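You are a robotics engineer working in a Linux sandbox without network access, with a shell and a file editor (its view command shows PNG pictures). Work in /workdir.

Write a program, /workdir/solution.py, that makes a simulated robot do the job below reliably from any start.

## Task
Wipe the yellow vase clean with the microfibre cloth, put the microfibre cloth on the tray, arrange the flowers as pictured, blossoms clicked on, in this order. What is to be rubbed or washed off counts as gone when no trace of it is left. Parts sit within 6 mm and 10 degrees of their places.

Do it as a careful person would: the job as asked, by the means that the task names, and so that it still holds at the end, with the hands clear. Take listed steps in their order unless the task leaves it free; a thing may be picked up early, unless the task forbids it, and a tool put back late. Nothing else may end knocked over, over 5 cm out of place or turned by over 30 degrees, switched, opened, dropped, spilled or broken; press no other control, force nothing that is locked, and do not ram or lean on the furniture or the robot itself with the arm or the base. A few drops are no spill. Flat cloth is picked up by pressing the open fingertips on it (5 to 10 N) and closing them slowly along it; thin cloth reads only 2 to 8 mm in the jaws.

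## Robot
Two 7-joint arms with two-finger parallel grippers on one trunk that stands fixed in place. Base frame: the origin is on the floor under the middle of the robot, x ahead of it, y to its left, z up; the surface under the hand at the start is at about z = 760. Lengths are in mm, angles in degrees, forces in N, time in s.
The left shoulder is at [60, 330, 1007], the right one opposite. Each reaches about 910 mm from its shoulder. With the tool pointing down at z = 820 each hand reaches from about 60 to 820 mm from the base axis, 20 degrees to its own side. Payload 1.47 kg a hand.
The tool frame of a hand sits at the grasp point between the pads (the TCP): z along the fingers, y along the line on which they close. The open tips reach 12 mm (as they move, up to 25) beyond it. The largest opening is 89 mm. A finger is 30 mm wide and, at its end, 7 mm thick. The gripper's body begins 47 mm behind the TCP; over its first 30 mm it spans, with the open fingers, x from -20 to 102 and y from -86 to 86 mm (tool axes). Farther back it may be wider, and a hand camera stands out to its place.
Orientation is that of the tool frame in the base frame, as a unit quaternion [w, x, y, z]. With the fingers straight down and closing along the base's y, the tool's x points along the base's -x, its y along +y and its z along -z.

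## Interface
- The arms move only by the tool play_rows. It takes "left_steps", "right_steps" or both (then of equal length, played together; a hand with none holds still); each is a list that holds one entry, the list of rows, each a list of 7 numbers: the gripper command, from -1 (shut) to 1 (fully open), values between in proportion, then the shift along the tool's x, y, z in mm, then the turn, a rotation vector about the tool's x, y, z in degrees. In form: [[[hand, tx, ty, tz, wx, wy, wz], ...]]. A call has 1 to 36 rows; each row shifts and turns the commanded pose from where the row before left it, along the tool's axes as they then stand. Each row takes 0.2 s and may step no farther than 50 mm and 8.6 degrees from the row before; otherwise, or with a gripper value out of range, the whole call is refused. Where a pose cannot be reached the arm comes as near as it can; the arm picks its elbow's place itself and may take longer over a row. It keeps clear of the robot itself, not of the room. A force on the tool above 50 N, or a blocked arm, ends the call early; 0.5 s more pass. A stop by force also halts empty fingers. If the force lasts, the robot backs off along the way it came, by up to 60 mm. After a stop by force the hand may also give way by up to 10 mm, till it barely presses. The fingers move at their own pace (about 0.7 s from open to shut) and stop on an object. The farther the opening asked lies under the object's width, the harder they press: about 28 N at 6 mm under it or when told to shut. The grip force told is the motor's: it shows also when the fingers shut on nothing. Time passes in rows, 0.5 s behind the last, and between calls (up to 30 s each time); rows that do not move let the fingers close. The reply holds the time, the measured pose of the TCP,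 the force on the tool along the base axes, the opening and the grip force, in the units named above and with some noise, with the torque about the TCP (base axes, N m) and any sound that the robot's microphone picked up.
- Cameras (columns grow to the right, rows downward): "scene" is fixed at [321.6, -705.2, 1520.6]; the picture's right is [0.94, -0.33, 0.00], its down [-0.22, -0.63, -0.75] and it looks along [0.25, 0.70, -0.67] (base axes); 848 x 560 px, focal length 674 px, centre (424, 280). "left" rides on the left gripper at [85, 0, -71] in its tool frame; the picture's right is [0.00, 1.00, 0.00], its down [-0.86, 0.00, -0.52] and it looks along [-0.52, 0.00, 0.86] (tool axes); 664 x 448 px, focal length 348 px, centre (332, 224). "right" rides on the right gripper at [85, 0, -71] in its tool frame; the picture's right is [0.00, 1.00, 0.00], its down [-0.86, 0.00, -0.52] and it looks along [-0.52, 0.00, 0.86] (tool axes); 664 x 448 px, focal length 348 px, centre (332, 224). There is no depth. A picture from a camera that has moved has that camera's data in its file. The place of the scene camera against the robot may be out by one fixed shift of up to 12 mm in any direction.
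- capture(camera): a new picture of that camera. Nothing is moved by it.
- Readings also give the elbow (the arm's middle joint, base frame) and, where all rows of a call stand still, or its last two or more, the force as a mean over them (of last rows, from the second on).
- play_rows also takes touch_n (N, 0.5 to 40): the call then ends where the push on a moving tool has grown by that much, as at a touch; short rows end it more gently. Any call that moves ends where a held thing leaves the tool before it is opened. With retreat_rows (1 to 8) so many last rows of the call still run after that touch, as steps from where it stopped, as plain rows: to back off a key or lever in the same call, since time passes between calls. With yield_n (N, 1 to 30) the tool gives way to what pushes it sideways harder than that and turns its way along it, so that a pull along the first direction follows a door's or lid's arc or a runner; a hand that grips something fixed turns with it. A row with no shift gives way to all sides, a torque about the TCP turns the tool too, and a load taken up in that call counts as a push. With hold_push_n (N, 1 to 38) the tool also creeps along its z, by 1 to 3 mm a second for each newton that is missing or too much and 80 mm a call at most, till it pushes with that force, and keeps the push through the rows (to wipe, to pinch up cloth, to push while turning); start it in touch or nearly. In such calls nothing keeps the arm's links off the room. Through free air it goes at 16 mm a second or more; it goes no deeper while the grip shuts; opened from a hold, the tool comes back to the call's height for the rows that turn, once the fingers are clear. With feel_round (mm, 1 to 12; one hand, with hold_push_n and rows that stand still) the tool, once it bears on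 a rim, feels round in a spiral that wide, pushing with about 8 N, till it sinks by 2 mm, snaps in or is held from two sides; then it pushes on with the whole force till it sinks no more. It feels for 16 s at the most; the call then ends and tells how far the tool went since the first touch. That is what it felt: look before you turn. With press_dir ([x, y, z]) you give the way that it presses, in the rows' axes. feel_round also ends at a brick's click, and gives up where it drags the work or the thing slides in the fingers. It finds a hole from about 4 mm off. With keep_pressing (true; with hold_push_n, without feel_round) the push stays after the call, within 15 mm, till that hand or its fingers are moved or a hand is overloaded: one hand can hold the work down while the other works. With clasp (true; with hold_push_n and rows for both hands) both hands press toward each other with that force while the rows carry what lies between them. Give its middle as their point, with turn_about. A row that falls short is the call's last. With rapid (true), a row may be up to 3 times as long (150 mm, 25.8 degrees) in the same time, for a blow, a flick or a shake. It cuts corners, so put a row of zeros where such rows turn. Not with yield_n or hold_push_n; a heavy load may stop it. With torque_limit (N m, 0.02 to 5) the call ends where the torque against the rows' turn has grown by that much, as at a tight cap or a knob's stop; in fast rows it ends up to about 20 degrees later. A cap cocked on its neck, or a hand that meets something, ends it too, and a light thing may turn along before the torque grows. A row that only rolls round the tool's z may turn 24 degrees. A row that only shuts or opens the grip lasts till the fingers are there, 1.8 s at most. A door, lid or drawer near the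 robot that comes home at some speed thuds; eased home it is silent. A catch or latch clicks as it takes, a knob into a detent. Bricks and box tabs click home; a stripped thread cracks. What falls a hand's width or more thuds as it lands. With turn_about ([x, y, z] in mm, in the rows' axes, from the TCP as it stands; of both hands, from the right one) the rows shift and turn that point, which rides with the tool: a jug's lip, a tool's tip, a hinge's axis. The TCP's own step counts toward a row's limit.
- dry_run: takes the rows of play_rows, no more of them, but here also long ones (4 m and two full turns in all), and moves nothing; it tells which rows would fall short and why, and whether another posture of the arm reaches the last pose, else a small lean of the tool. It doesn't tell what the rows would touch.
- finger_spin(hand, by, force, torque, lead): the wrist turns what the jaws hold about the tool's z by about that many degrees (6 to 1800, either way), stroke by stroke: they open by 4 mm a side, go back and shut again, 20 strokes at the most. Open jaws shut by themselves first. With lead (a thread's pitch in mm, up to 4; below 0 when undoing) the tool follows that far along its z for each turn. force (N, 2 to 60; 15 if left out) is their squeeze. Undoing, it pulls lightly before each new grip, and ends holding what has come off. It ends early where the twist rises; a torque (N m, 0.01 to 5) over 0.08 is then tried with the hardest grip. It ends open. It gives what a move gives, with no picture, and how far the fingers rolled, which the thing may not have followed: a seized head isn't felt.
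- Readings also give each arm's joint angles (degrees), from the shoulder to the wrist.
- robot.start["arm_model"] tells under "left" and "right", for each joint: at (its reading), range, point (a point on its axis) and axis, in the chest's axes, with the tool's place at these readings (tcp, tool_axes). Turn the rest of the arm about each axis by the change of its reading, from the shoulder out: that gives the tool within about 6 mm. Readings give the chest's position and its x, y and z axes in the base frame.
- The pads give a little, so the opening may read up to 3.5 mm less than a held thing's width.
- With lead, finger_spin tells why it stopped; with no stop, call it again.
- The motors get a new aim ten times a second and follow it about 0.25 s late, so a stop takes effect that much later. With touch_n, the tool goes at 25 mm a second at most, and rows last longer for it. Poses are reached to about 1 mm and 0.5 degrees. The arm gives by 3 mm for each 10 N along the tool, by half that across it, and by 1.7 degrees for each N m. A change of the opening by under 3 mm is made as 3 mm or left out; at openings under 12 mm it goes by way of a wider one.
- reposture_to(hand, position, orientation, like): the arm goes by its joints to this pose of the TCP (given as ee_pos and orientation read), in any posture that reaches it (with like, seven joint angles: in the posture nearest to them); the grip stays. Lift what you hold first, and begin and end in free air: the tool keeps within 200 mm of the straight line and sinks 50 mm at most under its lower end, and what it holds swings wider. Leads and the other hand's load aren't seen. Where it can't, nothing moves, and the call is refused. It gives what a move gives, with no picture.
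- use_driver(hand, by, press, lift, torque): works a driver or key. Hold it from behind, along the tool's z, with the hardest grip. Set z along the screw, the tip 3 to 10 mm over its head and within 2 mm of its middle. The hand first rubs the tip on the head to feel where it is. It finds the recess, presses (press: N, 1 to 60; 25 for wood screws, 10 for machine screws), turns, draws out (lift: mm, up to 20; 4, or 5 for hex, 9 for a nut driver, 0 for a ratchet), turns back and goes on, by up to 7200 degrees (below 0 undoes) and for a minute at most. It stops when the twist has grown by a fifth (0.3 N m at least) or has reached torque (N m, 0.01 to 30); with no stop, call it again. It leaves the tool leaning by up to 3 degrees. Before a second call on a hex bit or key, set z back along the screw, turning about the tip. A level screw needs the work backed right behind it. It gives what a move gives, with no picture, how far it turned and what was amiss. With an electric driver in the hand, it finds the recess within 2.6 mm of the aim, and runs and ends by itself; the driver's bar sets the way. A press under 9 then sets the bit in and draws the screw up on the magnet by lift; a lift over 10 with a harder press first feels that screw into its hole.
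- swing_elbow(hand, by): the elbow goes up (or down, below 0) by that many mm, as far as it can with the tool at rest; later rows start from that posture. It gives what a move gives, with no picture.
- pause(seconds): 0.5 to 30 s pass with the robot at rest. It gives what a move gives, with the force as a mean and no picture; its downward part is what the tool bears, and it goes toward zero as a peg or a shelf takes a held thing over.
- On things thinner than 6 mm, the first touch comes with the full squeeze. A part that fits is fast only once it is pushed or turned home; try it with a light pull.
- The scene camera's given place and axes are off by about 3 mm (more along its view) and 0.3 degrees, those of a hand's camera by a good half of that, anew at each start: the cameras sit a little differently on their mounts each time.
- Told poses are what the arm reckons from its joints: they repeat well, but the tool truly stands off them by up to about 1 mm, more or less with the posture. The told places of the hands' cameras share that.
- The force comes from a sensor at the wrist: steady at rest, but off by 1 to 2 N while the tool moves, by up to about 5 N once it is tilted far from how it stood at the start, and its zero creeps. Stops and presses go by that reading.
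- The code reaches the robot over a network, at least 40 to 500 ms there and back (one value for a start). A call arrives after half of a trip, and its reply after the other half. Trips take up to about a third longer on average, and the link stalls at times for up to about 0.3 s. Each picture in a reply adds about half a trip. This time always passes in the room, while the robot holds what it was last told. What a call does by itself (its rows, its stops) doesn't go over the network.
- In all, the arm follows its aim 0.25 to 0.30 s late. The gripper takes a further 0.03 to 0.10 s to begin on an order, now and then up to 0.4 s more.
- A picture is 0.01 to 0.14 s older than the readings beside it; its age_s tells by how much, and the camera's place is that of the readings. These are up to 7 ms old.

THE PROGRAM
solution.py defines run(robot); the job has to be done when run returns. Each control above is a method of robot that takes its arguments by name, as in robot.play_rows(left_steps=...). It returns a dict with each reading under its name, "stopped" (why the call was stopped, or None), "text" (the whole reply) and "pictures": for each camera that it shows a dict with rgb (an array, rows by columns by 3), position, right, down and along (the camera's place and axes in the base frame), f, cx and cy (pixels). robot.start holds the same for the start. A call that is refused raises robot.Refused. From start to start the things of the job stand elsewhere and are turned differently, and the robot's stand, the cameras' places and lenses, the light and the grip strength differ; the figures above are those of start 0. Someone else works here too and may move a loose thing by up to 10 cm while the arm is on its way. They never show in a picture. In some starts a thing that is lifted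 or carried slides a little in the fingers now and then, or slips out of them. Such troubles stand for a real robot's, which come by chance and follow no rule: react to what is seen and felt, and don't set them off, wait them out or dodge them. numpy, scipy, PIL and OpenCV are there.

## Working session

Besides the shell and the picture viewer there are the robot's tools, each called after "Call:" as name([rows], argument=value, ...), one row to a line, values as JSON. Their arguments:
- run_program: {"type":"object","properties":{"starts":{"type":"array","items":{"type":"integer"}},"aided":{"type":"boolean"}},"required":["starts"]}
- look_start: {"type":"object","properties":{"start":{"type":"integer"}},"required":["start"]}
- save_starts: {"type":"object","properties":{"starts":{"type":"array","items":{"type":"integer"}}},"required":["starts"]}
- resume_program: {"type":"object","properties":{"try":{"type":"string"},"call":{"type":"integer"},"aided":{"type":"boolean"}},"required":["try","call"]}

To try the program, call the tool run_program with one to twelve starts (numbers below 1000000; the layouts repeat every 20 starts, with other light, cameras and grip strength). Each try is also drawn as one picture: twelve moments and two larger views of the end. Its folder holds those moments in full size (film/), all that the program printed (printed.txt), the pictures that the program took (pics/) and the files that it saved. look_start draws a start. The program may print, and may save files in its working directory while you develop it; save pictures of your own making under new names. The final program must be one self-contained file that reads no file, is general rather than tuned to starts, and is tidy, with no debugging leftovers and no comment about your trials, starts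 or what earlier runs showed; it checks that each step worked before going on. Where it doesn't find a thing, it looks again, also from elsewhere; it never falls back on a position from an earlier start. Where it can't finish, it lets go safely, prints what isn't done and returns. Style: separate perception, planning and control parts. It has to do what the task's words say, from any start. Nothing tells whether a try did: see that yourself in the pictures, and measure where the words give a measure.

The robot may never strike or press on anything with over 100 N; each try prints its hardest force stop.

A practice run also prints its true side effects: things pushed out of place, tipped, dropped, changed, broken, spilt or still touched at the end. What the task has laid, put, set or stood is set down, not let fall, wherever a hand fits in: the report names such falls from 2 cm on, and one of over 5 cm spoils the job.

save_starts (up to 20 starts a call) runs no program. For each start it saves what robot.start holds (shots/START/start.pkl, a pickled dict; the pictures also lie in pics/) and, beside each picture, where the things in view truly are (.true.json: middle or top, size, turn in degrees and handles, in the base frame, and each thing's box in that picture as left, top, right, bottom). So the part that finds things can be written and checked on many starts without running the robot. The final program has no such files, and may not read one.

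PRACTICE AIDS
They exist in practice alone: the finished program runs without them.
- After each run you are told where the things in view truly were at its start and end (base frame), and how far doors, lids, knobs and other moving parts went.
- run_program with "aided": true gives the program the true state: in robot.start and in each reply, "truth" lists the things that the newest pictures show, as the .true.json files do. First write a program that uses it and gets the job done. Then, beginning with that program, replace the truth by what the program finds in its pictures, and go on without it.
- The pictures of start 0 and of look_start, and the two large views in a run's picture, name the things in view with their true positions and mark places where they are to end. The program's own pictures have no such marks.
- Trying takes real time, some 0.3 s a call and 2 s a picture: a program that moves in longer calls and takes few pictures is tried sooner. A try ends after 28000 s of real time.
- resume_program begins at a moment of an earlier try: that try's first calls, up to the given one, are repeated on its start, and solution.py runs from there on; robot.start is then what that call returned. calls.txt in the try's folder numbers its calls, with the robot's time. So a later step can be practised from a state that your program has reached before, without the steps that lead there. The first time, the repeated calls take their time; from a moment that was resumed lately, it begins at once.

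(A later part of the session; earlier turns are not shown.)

```bash
cd /workdir; wc -l src/*.py; ls dev; cat dev/build.sh; cat dev/mocks.sh
```

```text
   146 src/a_head.py
   122 src/b_shapes.py
   624 src/c_see.py
   242 src/d_plan.py
   498 src/e_scene.py
   136 src/f_arm.py
   170 src/g_cell.py
   530 src/h_job.py
  2468 total
all.py
am.py
base0.py
build.sh
cfg.py
dbg.py
ds.py
e1.py
e10.py
e2.py
e3.py
e4.py
e5.py
e6.py
e7.py
e8.py
e9.py
fv.py
g1.py
g2.py
g3.py
g4.py
g5.py
h1.py
h2.py
kin0.py
lg.sh
mock.py
mock0.py
mocks.sh
mont.py
mv.py
p1.py
p2.py
p3.py
p4.py
p5.py
p6.py
p7.py
p8.py
p9.py
pv.py
q1.py
q2.py
s1.py
t1.py
t2.py
t3.py
t4.py
t5.py
tb.py
tb2.py
vt.py
w1.py
#!/bin/bash
# build.sh [dev files...]
cd /workdir/src; out=${OUT:-/workdir/solution.py}
cat [a-h]_*.py > $out
for f in "$@"; do echo >> $out; cat /workdir/dev/$f >> $out; done
python -m py_compile $out && wc -l $out
#!/bin/bash
cd /workdir/dev; L=${@:-0 1 2 3 4 5 6 7 17 9 10 11 12 13 14 15 19}
echo $L | tr ' ' '\n' | OMP_NUM_THREADS=1 xargs -P 2 -I{} sh -c 'python mock.py {} > /tmp/mock{}.txt 2>&1'
for i in $L; do echo == $i; grep -v -E "took|MOUNTED|handed|held|laid|let go" /tmp/mock$i.txt | uniq -c | cut -c1-125 | head -12; done
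```

```bash
cd /workdir; cat src/e_scene.py
```

```text
# =============================================================================
# Planning: the scene
# =============================================================================
def box(place, centre, half):
    return place @ pose(centre), np.array(half, float)


def ground_obstacles(ground):
    """The stand, the tray with the bottle, the leaflet and the unseen corner behind the tray."""
    rods = [(carry(ground.stand, top * (1, 1, 0)), carry(ground.stand, top - drop * Z), radius)
            for tops, drop, radius in ((STAND_SOCKETS, 7, 11.0), (STAND_PEGS, 2, 4.0)) for top in tops]
    foot = origin(ground.bottle)
    rods += [(foot + 30 * Z, foot + 120 * Z, BOTTLE_RADIUS + 4),
             (foot + 160 * Z, foot + (BOTTLE_HEIGHT - 40) * Z, 55.0)]
    length, width, _ = TRAY_SIZE / 2
    slope = LEAFLET_FACE[2] - LEAFLET_FACE[1]
    face = ground.leaflet @ frame(LEAFLET_FACE.mean(0), slope, X)
    boxes = [box(ground.stand, (0, 0, 0), STAND_SIZE * (0.5, 0.5, 1) + (2, 2, 0)),
             box(ground.tray, (0, 0, 0), (length, width, TRAY_SIZE[2])),
             box(ground.tray, (2 - length, 0, 0), (5, width + 2, TRAY_RIM)),
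             box(ground.tray, (0, width - 2, 0), (length, 5, TRAY_RIM)),
             box(ground.tray, (length + 200, 0, 0), (205, 700, 450)),
             box(ground.tray, (length, width + 210, 0), (length - 20, 200, 450)),
             box(face, (5, 0, 0), (12, LEAFLET_FACE[1, 1] + 6, norm(slope) / 2 + 4)),
             box(ground.leaflet, (68, 0, 0), (32, LEAFLET_FACE[1, 1] + 6, LEAFLET_FACE[2, 2] + 4))]
    return Obstacles(rods, boxes)


def vase_obstacles(vase):
    foot = origin(vase)
    rim = foot + ring(31, VASE_HEIGHTS[-1] - 6, 8)
    return Obstacles([(foot + 40 * Z, foot + 52 * Z, 53.0), (foot + 60 * Z, foot + 105 * Z, 38.0)]
                     + [(a, b, 7.0) for a, b in zip(rim, np.roll(rim, 1, 0))])


def part_obstacles(parts, shrink=0.0):
    return Obstacles([(a, b, radius - shrink) for part in parts for a, b, radius in part.rods()], floor=0.0)


UNSEEN_TABLE = Obstacles(boxes=[(pose((700, 0, TABLE_Z)), np.array([480.0, 900.0, 270.0]))])


@dataclass
class Scene:
    """Where things are, as far as is known."""
    ground: Ground
    vase: np.ndarray
    cloth: np.ndarray = None
    loose: list = field(default_factory=list)
    holder: np.ndarray = None                     # its pose, once it sits in the vase
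    sprigs: dict = field(default_factory=dict)    # tube -> pose in the holder's frame
    blossoms: dict = field(default_factory=dict)  # tube -> pose in the sprig's frame
    misses: list = field(default_factory=list)    # tool poses of grasps that failed

    def put_holder(self, place):
        """Note that the holder sits in the vase at that place."""
        self.holder = frame(origin(place), Z, axis_of(place, 0))
        self.vase = pose(origin(place) * (1, 1, 0) + TABLE_Z * Z)

    def sprig(self, tube):
        return Part("sprig", self.holder @ self.sprigs[tube])

    def blossom(self, tube):
        return Part(blossom_colour(tube), self.sprig(tube).place @ self.blossoms[tube])

    def flowers(self):
        return [self.sprig(tube) for tube in self.sprigs] + [self.blossom(tube) for tube in self.blossoms]

    def mounted(self):
        return [] if self.holder is None else [Part("holder", self.holder), *self.flowers()]

    def steps_left(self):
        """Kinds and tubes of the parts still to be mounted, in the leaflet's order; the far left first."""
        tubes = list(range(len(HOLDER_MOUTHS)))
        if self.holder is not None:
            tubes[1:] = sorted(tubes[1:], key=lambda tube: -axis_of(self.holder @ HOLDER_MOUTHS[tube]) @ (1, 2, 0))
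        return ([("holder", None)] * (self.holder is None)
                + [("sprig", tube) for tube in tubes if tube not in self.sprigs]
                + [(blossom_colour(tube), tube) for tube in tubes if tube not in self.blossoms])

    def seats(self, kind, tube):
        """The poses in which a part is mounted, one for each way that it may be turned."""
        if kind == "holder":
            return pose(origin(self.vase) + HOLDER_SEAT * Z) @ turn(Z, HOLDER_YAW + np.arange(4) * 90.0)
        rolls = turn(Z, np.arange(0, 360, 15))
        if kind == "sprig":
            return self.holder @ HOLDER_MOUTHS[tube] @ pose(-SPRIG_SINKS * Z) @ rolls
        return self.sprig(tube).place @ pose(BUD_TOP * Z) @ rolls

    def fixed(self):
        """All obstacles but the loose parts."""
        return ground_obstacles(self.ground) + vase_obstacles(self.vase) + part_obstacles(self.mounted())

    def obstacles(self):
        found = self.fixed() + part_obstacles(self.loose)
        if self.cloth is not None:
            found += Obstacles(boxes=[(pose(self.cloth), np.array([CLOTH_RADIUS, CLOTH_RADIUS, 1.8 * CLOTH_HEIGHT]))])
        return found

    def spots_for(self, kind, step, around=None, radius=150.0):
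        """Points on the surfaces where a loose part of that kind may be."""
        points = self.ground.open_spots(step, around, radius)
        return points if kind == "sprig" else points[self.fixed().distance(points + 14 * Z) > 1]

    def covers(self, kind):
        """Convex pieces over what might be mistaken for a loose part of that kind."""
        pieces = [carry(self.ground.leaflet, LEAFLET_FACE), *part_pieces(self.mounted())]
        pieces += [carry(self.vase, piece) for piece in VASE_LOOK.pieces]
        if self.cloth is not None and kind not in BLOSSOM_LOOKS:
            pieces.append(self.cloth + rod(1.5 * CLOTH_RADIUS, 5, CLOTH_HEIGHT))
        return pieces


def blossom_colour(tube):
    return "pink" if tube else "white"


# =============================================================================
# Planning: grasps
# =============================================================================
@dataclass(frozen=True)
class Grip:
    """A way to hold a thing."""
    name: str
    use: str         # what the hand can do with the thing then: "mount" it, "pass" it on or only "rest" it
    opening: float   # with which the fingers come and go
    widths: tuple    # between which the shut fingers read if they hold it
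    heights: tuple   # of the gripped spot on the thing's axis, the best first
    depths: tuple    # of the fingertips beyond that spot, the best first
    slack: tuple     # how far it may sit off in the fingers: across, between them, along its axis, and turns
    cost: float = 0.0

    def reach(self):
        return finger_reach(np.mean(self.widths))

    def holds(self, azimuths, leans):
        """Tool poses that come down on the thing's axis, leaning with the camera on the lower side."""
        tools = pose(self.heights[0] * Z) @ turn(Z, azimuths) @ turn(Y, leans) @ turn(X, 180)
        return backed(tools, self.reach() - self.depths[0] + np.abs(leans) / 12 * (self.name == "bud"))


BY_TUBE = Grip("tube", "mount", 36, (9, 17), (50,), (9,), (2.5, 1.5, 1.5, 1, 4, 5))
BY_PETALS = Grip("petals", "mount", 50, (22, 39), (PETAL_HEIGHT,), (11,), (2.5, 1.5, 1.0, 3, 5, 8))
BY_BUD = Grip("bud", "mount", 30, (7.5, 14), (107,), (5,), (1.8, 1, 1.2, 1.2, 5, 0))
BY_STEM = Grip("stem", "pass", 22, (2, 8), (26, 18, 33, 10), (8, 6, 4.5, 3, 1.5), (2.5, 1.5, 3, 1.5, 6, 0), 1.5)
BY_LEAVES = Grip("leaves", "pass", 52, (3, 42), (70,), (12, 9, 6), (4, 4, 4, 10, 10, 0), 3.5)
BY_HEAD = Grip("head", "rest", 20, (4, 14), (114, 118), (8, 6, 4), (3, 2, 3, 3, 10, 0), 6.0)
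BY_SIDES = Grip("sides", "rest", 50, (20, 39), (22, 16), (11, 8), (3, 3, 3, 8, 8, 10), 4.0)
BY_FOLD = Grip("fold", "rest", 60, (2.5, 35), (), (), ())
BLOSSOM_GRIPS = (BY_PETALS, BY_SIDES, replace(BY_SIDES, opening=43, cost=5.5))
# The grips for each kind of part: first the one from its top, then ever less handy ones from any side.
GRIPS = {"holder": (BY_TUBE,), "pink": BLOSSOM_GRIPS, "white": BLOSSOM_GRIPS,
         "sprig": (BY_BUD, BY_STEM, replace(BY_STEM, opening=14, cost=2.5), BY_LEAVES, BY_HEAD)}
LEAN_COSTS = {"tube": {-20: 0.6, -10: 0.2, 0: 0.0, 10: 0.15, 20: 0.5},
              "petals": {0: 0.1, 10: 0.0, 20: 0.2, 30: 0.7, 40: 1.5},
              "bud": {0: 0.0, 10: 0.3, 20: 0.9}}
HOVER = 60.0        # the hand waits so far behind a grasp
RISES = {"holder": 70.0, "sprig": 75.0, "pink": 32.0, "white": 32.0}  # a held part waits so far over its seat
DETOUR_COST = 4.5   # of setting a part down and taking it anew
PARKS = {"left": (170, 580, 1150), "right": (170, -580, 1150)}


@dataclass
class Held:
    """A thing in a hand, with its pose in the tool frame."""
    part: Part
    grip: Grip

    def hand(self):
        return np.vstack([hand_balls(np.mean(self.grip.widths)), self.part.balls()])

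    def hand_up(self):
        """The turn about the part's axis that brings the hand to the part's x side."""
        return turn(Z, -azimuth_of((0.3, 0, -1) @ self.part.place[:3, :3]))


@dataclass
class Plan:
    """A tool pose, the joint angles from which the hand comes to it, and what that costs."""
    side: str
    tool: np.ndarray
    joints: np.ndarray
    cost: float
    grip: Grip = None
    part: Part = None
    lean: float = 0.0


def fingers_gap(obstacles, hand, tools):
    fingers = hand[:2 * FINGER_BALLS]
    return obstacles.clearance(carry(tools, fingers[:, :3]), fingers[:, 3])


def cheapest(plans):
    return min((plan for plan in plans if plan), key=lambda plan: plan.cost, default=None)


def axial_grasps(part, grip):
    """Tool poses that take the part from its top, with their leans and costs."""
    steps = {"tube": np.arange(45, 360, 90), "petals": np.arange(0, 360, 18), "bud": np.arange(0, 360, 20)}
    azimuths, leans = grid(steps[grip.name], list(LEAN_COSTS[grip.name]))
    costs = np.array([LEAN_COSTS[grip.name][lean] for lean in leans])
    if grip is BY_PETALS:  # three petals on the pads hold better than two
        costs += 0.8 * (azimuths % 36 == 0)
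    return part.place @ grip.holds(azimuths, leans), leans, costs


def side_grasps(part, grip, clear):
    """Tool poses that take the part from above as it lies, each as good as the test clear allows, and their costs."""
    axis, sprig = axis_of(part.place), part.kind == "sprig"
    azimuths, leans, spins = grid(np.arange(0, 360, 30), np.arange(0, 76, 15) if sprig else (0, 20, 40),
                                  np.arange(0, 360, 180 if sprig else 30))
    fingers = -heading(azimuths, 90 - leans)
    ways = frame(np.zeros(3), fingers, axis if sprig else heading(azimuth_of(axis))) @ turn(Z, spins)
    costs = leans / 90 + (np.abs(fingers @ axis) / 2 if sprig else 0.5 * np.sin(np.radians(spins)) ** 2)
    kept = ((leans > 0) | (azimuths == 0)) & ((np.abs(fingers @ axis) < 0.52) | (not sprig))
    shifts = [(0, 0)] + [(7, 0), (-7, 0), (0, 2), (0, -2)] * (not sprig)
    spot, depth, shift = np.array(grid(*(range(len(v)) for v in (grip.heights, grip.depths, shifts))), int)
    offsets = np.column_stack([np.array(shifts)[shift], np.array(grip.depths)[depth] - grip.reach()])
    tools = pose(carry(part.place, along(*grip.heights))[spot]) @ ways[kept, None] @ pose(offsets)
    extra = np.where(clear(tools), 0.06 * spot ** 2 + 0.08 * depth ** 2 + 0.4 * (shift > 0), np.inf)
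    if not sprig:  # a blossom can only be stood up if no part of the hand is then under its foot
        hand = hand_balls(grip.opening)
        extra += 3 * ((carry(inverse(part.place) @ tools, hand[:, :3])[..., 2] - hand[:, 3]).min(-1) < 2.5)
    best = (np.arange(len(tools)), extra.argmin(1))
    return tools[best], costs[kept] + extra[best]


def parked(kinematics, side):
    """Joint angles at which the arm is out of the way."""
    return kinematics.solve(frame(PARKS[side], -Z, np.subtract(PARKS[side], kinematics.points[0]))[None])[0][0]


def opposite(side):
    return SIDES[1 - SIDES.index(side)]


class Planner:
    """Chooses hands, grasps and postures in the scene; joints holds each arm's present angles."""

    def __init__(self, scene, kinematics, joints):
        self.scene, self.kinematics, self.joints = scene, kinematics, joints
        self.parks = {side: self.arm_obstacles(side, parked(kinematics[side], side), hand_balls(FULL_OPENING), 15)
                      for side in SIDES}

    def arm_obstacles(self, side, joints, hand, margin=0.0):
        centres, radii = self.kinematics[side].balls(joints, hand)
        return ball_obstacles(centres.reshape(-1, 3), np.tile(radii + margin, len(centres)))

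    def rate(self, side, hand, obstacles, stages, least_gap, costs):
        """Joint angles at the first stage and full costs of the candidates that pass through the stages."""
        joints, full = np.zeros((len(costs), 7)), np.full(len(costs), np.inf)
        worth = np.flatnonzero(np.isfinite(costs))
        reach = Reach(self.kinematics[side], hand, obstacles)
        joints[worth], strain = reach.rate([stage[worth] for stage in stages], least_gap)
        worth, strain = worth[np.isfinite(strain)], strain[np.isfinite(strain)]
        if len(worth):
            room = replace(reach, obstacles=obstacles + self.parks[opposite(side)]).gap(joints[worth])
            full[worth] = (costs[worth] + strain + norm(joints[worth] - self.joints[side]) / 400
                           + np.where(room < least_gap, np.inf, np.clip(1 - room / 20, 0, 1) ** 2))
        return joints, full

    def choose(self, side, hand, obstacles, stages, least_gap, costs):
        """The plan for the cheapest candidate's last stage, or None."""
        joints, costs = self.rate(side, hand, obstacles, stages, least_gap, costs)
        if not np.isfinite(costs).any():
            return None
        best = costs.argmin()
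        return Plan(side, stages[-1][best], joints[best], costs[best])

    @staticmethod
    def tightness(hand, obstacles, tools, wanted=10.0):
        """A cost for coming near the rods among the obstacles."""
        gaps = Obstacles(obstacles.rods, floor=0.0).clearance(carry(tools, hand[:, :3]), hand[:, 3])
        return 1.5 * np.clip(1 - gaps / wanted, 0, None) ** 2

    def put(self, side, held, tube):
        """How the hand mounts what it holds."""
        kind, place = held.part.kind, held.part.place
        seats = self.scene.seats(kind, tube)
        tools, way = seats @ inverse(place), axis_of(seats[0]) * RISES[kind]
        hand, obstacles = hand_balls(held.grip.opening), self.scene.obstacles()
        joint = carry(seats[0], SPRIG_SINKS * Z * (kind == "sprig"))
        sight = np.linspace(joint, carry(shifted(tools, way / 2), origin(CAMERA_IN_TOOL)), 12)[2:]
        others = [part for part in self.scene.flowers() if norm(carry(part.place, BUD_TOP * Z) - joint) > 10]
        costs = np.clip(1 - part_obstacles(others).distance(sight).min(0) / 8, 0, 2) / 2
        costs += self.tightness(hand, part_obstacles(self.scene.flowers()), tools)
        stages = [shifted(tools, way), backed(tools, 40), shifted(tools, way / 2), tools]
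        return self.choose(side, hand, obstacles, stages, 2.0, costs)

    def lean_costs(self, side, kind, tube):
        """For each lean of a grasp from the top, what it costs to mount the part with that hand."""
        grip, costs = GRIPS[kind][0], {}
        for lean in LEAN_COSTS[grip.name]:
            plan = self.put(side, Held(Part(kind, inverse(grip.holds(45.0, lean))), grip), tube)
            costs[lean] = plan.cost if plan else np.inf
        return costs

    def pick(self, parts, tube):
        """Which of the parts to take for the tube, with which hand and how."""
        kind, best = parts[0].kind, None
        sequels = {side: self.lean_costs(side, kind, tube) for side in SIDES}
        for grip in GRIPS[kind]:
            if best is None or best.cost > grip.cost + 1:
                best = cheapest([best, *(plan for part in parts for plan in self._picks(part, grip, sequels))])
        return best

    def _picks(self, part, grip, sequels):
        others, fixed = [other for other in self.scene.loose if other is not part], self.scene.fixed()
        obstacles = fixed + part_obstacles([part]) + part_obstacles(others, shrink=3.0)
        hand, shut = hand_balls(grip.opening), hand_balls(np.mean(grip.widths))

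        def clear(tools):
            return ((fingers_gap(obstacles.near(part.middle(), 160), hand, tools) > 1.2)
                    & (fingers_gap(fixed.near(part.middle(), 160), shut, tools) > 0.2))

        if grip.use == "mount":
            tools, leans, costs = axial_grasps(part, grip)
            costs = np.where(clear(tools), costs, np.inf)
            onward = {side: np.array([sequels[side][lean] for lean in leans]) for side in SIDES}
        else:
            tools, costs = side_grasps(part, grip, clear)
            onward = {side: min(sequels[opposite(side)].values()) if grip.use == "pass" else 1.0 for side in SIDES}
        balls = part.balls()
        buried = part_obstacles(others).clearance(balls[:, :3] + along(12, 24)[:, None], balls[:, 3]).min() < -4
        costs = (costs + grip.cost + 1.5 * buried + 4 * max(SURE - part.score, 0)
                 + self.tightness(hand, fixed + part_obstacles(others), tools))
        for miss in self.scene.misses:
            costs += 2.5 * ((norm(origin(tools) - origin(miss)) < 15) & (axis_of(tools) @ axis_of(miss) > 0.94)
                            & (np.abs(axis_of(tools, 1) @ axis_of(miss, 1)) > 0.9))
        stages = [backed(tools, HOVER), shifted(tools, lift_of(part)), backed(tools, 20), tools]
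        for side in SIDES:
            extra = np.minimum(onward[side], np.inf if grip is BY_BUD else DETOUR_COST)
            plan = self.choose(side, hand, obstacles, stages, 1.2, costs + extra)
            yield plan and replace(plan, grip=grip, part=part)

    def rest(self, side, held):
        """Where to set down what the hand holds, so that either hand can take it from there."""
        obstacles, ground, kind = self.scene.obstacles(), self.scene.ground, held.part.kind
        points = ground.open_spots(30, margin=65.0)
        points = points[(points[:, 2] == TABLE_Z) & (ground.height(points, 40) == TABLE_Z)]
        room = Obstacles(obstacles.rods, obstacles.boxes, 0.0).distance(points + 15 * Z)
        costs = np.clip(1 - room / 75, 0, None) * 4 + np.where(room < 28, np.inf, 0)
        for kinematics in self.kinematics.values():
            tools = frame(points + 40 * Z, -Z, kinematics.points[0] - points)
            joints, reached = kinematics.solve(tools)
            costs += np.where(reached, kinematics.strain(joints), 3)
        best = np.argsort(costs)[:12]
        azimuths, elevations = grid(np.arange(0, 360, 30), (10, 22, 36))
        ways, extra = turn(Z, np.arange(0, 360, 20)), np.zeros(18)
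        if kind == "sprig":
            ways = frame(3 * Z - 55 * heading(azimuths), heading(azimuths, elevations), Z) @ held.hand_up()
            extra = elevations / 12
        elif held.grip.use == "rest":  # a blossom that cannot be stood up is laid where there is more room
            ways = np.vstack([ways, pose(3 * Z) @ tipped(np.arange(120, 241, 30)) @ held.hand_up()])
            extra = np.append(extra, np.full(5, 5.0))
        places = turned(points[best], ways)
        tools, balls = places @ inverse(held.part.place), Part(kind, pose()).balls()
        centres = carry(places, balls[:, :3])
        room = np.minimum(Obstacles(obstacles.rods, obstacles.boxes, 0.0).clearance(centres, balls[:, 3]),
                          ground.inside(centres).min(1) - 35)
        costs = np.add.outer(costs[best], extra).ravel() + np.where(room < 8, np.inf, 0)
        stages = [shifted(tools, HOVER * Z), backed(tools, 40), tools]
        return self.choose(side, hand_balls(held.grip.opening), obstacles, stages, 1.0, costs)

    def handover(self, side, held, tube):
        """Plans for the hand that shows the sprig and for the other one, which takes its bud; or None."""
        other, obstacles = opposite(side), self.scene.obstacles()
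        lean_costs = {lean: cost + LEAN_COSTS["bud"][lean]
                      for lean, cost in self.lean_costs(other, "sprig", tube).items()}
        lean = min(lean_costs, key=lean_costs.get)
        if np.isinf(lean_costs[lean]):
            return None
        toward = np.sign(self.kinematics[other].points[0, 1])
        x, y, z, azimuths, elevations = grid(np.arange(280, 600, 70), np.arange(-280, 281, 80), (860, 930, 1010),
                                             toward * np.array([60, 90, 120]), (30, 55))
        places = (frame(np.stack([x, y, z], 1), heading(azimuths, elevations), Z)
                  @ held.hand_up() @ pose(-PART_MIDDLES["sprig"] * Z))
        over_table = self.scene.ground.inside(carry(places, along(0, SPRIG_LENGTH))).min(1) > 60
        tools = places @ inverse(held.part.place)
        joints, costs = self.rate(side, held.hand(), obstacles, [tools, backed(tools, HOVER)], 25,
                                  np.where(over_table, (z - 860) / 200, np.inf))
        hand, holds = hand_balls(BY_BUD.opening), BY_BUD.holds(np.arange(0, 360, 30), lean)
        found = []
        for i in np.argsort(costs)[:min(40, np.isfinite(costs).sum())]:
            giver, grasps = self.arm_obstacles(side, joints[i], hand_balls(held.grip.opening)), places[i] @ holds
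            plan = self.choose(other, hand, obstacles + giver,
                               [backed(grasps, HOVER), backed(grasps, 30), grasps], 12,
                               costs[i] + self.tightness(hand, obstacles, grasps, 50))
            if plan:
                found.append((Plan(side, tools[i], joints[i], costs[i]), replace(plan, lean=lean)))
            if len(found) == 8:
                break
        return min(found, key=lambda pair: pair[1].cost, default=None)

    def nudge(self, side, tube):
        """How the shut fingertips press on a mounted blossom."""
        top, hand = self.scene.blossom(tube).place @ pose(PETAL[:, 2].max() * Z), hand_balls(0)
        tools = backed(top @ turn(Z, np.arange(0, 360, 15)) @ turn(X, 180), finger_reach(0))
        return self.choose(side, hand, self.scene.obstacles(), [backed(tools, 40), backed(tools, 6)], 2.0,
                           np.zeros(len(tools)))

    def view(self, side, hand, target, azimuth, elevation, distance):
        """How the hand's camera gets to see the target from about that direction and distance."""
        turns, tilts, steps, rolls = grid((0, -15, 15, -35, 35), (0, 15), (0, 60), np.arange(0, 360, 30))
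        out = heading(azimuth + turns, np.minimum(elevation + tilts, 90))
        cameras = frame(target + (distance + steps)[:, None] * out, -out, heading(azimuth + 90)) @ turn(Z, rolls)
        tools = cameras @ inverse(CAMERA_IN_TOOL)
        costs = (np.abs(turns) + tilts) / 30 + steps / 100 + angle_between(axis_of(tools), -Z) / 60
        return self.choose(side, hand, self.scene.obstacles(), [tools], 25, costs)

    def cloth(self, side, points):
        """How to pinch the cloth at, or lay it on, the first of the points that is in reach."""
        azimuths, leans, order = grid(np.arange(0, 360, 15), (0, -8, 8, -16, 16), range(len(points)))
        tips = points[order.astype(int)] + 14 * Z
        tools = backed(pose(tips) @ turn(Z, azimuths) @ turn(Y, leans) @ turn(X, 180), finger_reach(BY_FOLD.opening))
        hand, obstacles = hand_balls(BY_FOLD.opening), self.scene.fixed() + part_obstacles(self.scene.loose)
        costs = np.abs(leans) / 10 + order / 2 + self.tightness(hand, obstacles, tools, 35)
        return self.choose(side, hand, obstacles, [shifted(tools, height * Z) for height in (130, 60, 0)], 4, costs)

    def rim(self, side, turning=0.0, others=Obstacles()):
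        """How the hand takes the vase by its rim, to hold it or to turn it by so much."""
        azimuths, leans = grid(np.arange(0, 360, 15), (0, -12, 12, -24, 24))
        top, hand = pose(origin(self.scene.vase) + (VASE_HEIGHTS[-1] - 1) * Z), hand_balls(FULL_OPENING)
        tools = [top @ turn(Z, azimuths + swing) @ turn(Y, leans) @ turn(X, 180)
                 for swing in np.linspace(0, turning, int(abs(turning) / 20) + 2)]
        obstacles = ground_obstacles(self.scene.ground) + part_obstacles(self.scene.loose) + others
        costs = np.abs(leans) / 20 + 2 * self.tightness(hand, others, tools[0], 50)
        return self.choose(side, hand, obstacles, [backed(tools[0], HOVER), *tools, *tools[-2::-1]], 15, costs)

    def wipe(self, mark):
        """The plan for the hand that holds the vase, that for the one that wipes, and its strokes."""
        foot, found, hand = origin(self.scene.vase), [], hand_balls(12)
        clear = ground_obstacles(self.scene.ground) + part_obstacles(self.scene.loose)
        for side in SIDES:
            if not self.cloth(side, self.scene.cloth[None]):
                continue
            toward = np.sign(self.kinematics[side].points[0, 1])
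            facings, tilts, ways = grid([mark.azimuth, *toward * np.arange(60, 151, 10)], (26, 38), (1, -1))
            wipe = Wipe(foot, mark, facings, tilts, ways)
            stages = [wipe.ready(), *(wipe.tool(turn, height, 15) for turn, height in wipe.corners())]
            pad = carry(wipe.tool(0, mark.height, 20), finger_reach(12) * Z) * (1, 1, 0) + (TABLE_Z + 30) * Z
            costs = (np.abs(wrap(facings - 100 * toward)) / 50 + (facings != mark.azimuth) + (tilts - 26) / 30
                     + np.clip(1 - part_obstacles(self.scene.loose).distance(pad) / 70, 0, 1)
                     + self.tightness(hand, clear, stages[1], 25))
            joints, costs = self.rate(side, hand, clear, stages, 5, costs)
            for i in np.argsort(costs)[:min(6, np.isfinite(costs).sum())]:
                postures = self.kinematics[side].follow(np.tile(joints[i], (3, 1)), np.array(stages)[(0, 4, 5), i], 10)
                hold = self.rim(opposite(side), 0.0, self.arm_obstacles(side, postures[0], hand))
                if hold:
                    found.append((costs[i] + hold.cost / 2, hold, Plan(side, stages[0][i], joints[i], costs[i]),
                                  Wipe(foot, mark, facings[i], tilts[i], ways[i])))
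        if not found:
            raise Trouble("the mark cannot be reached")
        return min(found, key=lambda entry: entry[0])[1:]


@dataclass
class Wipe:
    """Tool poses for wiping a mark on a vase that is turned so that the mark faces a given way."""
    foot: np.ndarray
    mark: Mark
    facing: float
    tilt: float  # of the fingers below the level
    way: float   # 1 or -1: the side on which the camera rides

    def tool(self, turn, height, offset):
        """The pose with the fingertips so far off the wall, at a height and so far round from the mark."""
        around, fingers = self.facing + turn, -heading(self.facing + 0.7 * turn, self.tilt)
        tips = self.foot + height * Z + vase_radius(height) * heading(around) + offset * heading(around, 15)
        return backed(frame(tips, fingers, np.cross(Z, fingers) * np.expand_dims(self.way, -1)), finger_reach(12))

    def ready(self):
        return shifted(self.tool(0, self.mark.height, 80), 30 * Z)

    def corners(self):
        low, high = self.heights()[[0, -1]]
        return [(-self.sweep(), low), (0, low), (self.sweep(), low), (self.sweep(), high), (-self.sweep(), high)]

    def sweep(self):
        return np.clip(self.mark.sweep, 12, 24)

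    def heights(self):
        rise = max(self.mark.rise + 3, 18)
        return np.linspace(max(self.mark.height - rise, 45), min(self.mark.height + rise, 104), 4)

    def strokes(self, shares, offset):
        """Up and down strokes at these shares of the mark's half width."""
        heights = [*self.heights(), *self.heights()[-2::-1]]
        return [self.tool(share * self.sweep(), height, offset) for share in shares for height in heights]


def lift_of(part):
    """The way along which a part comes free: a standing sprig is drawn out along its stem."""
    standing = part.kind == "sprig" and axis_of(part.place)[2] > 0.8
    return HOVER * (axis_of(part.place) if standing else Z)
```

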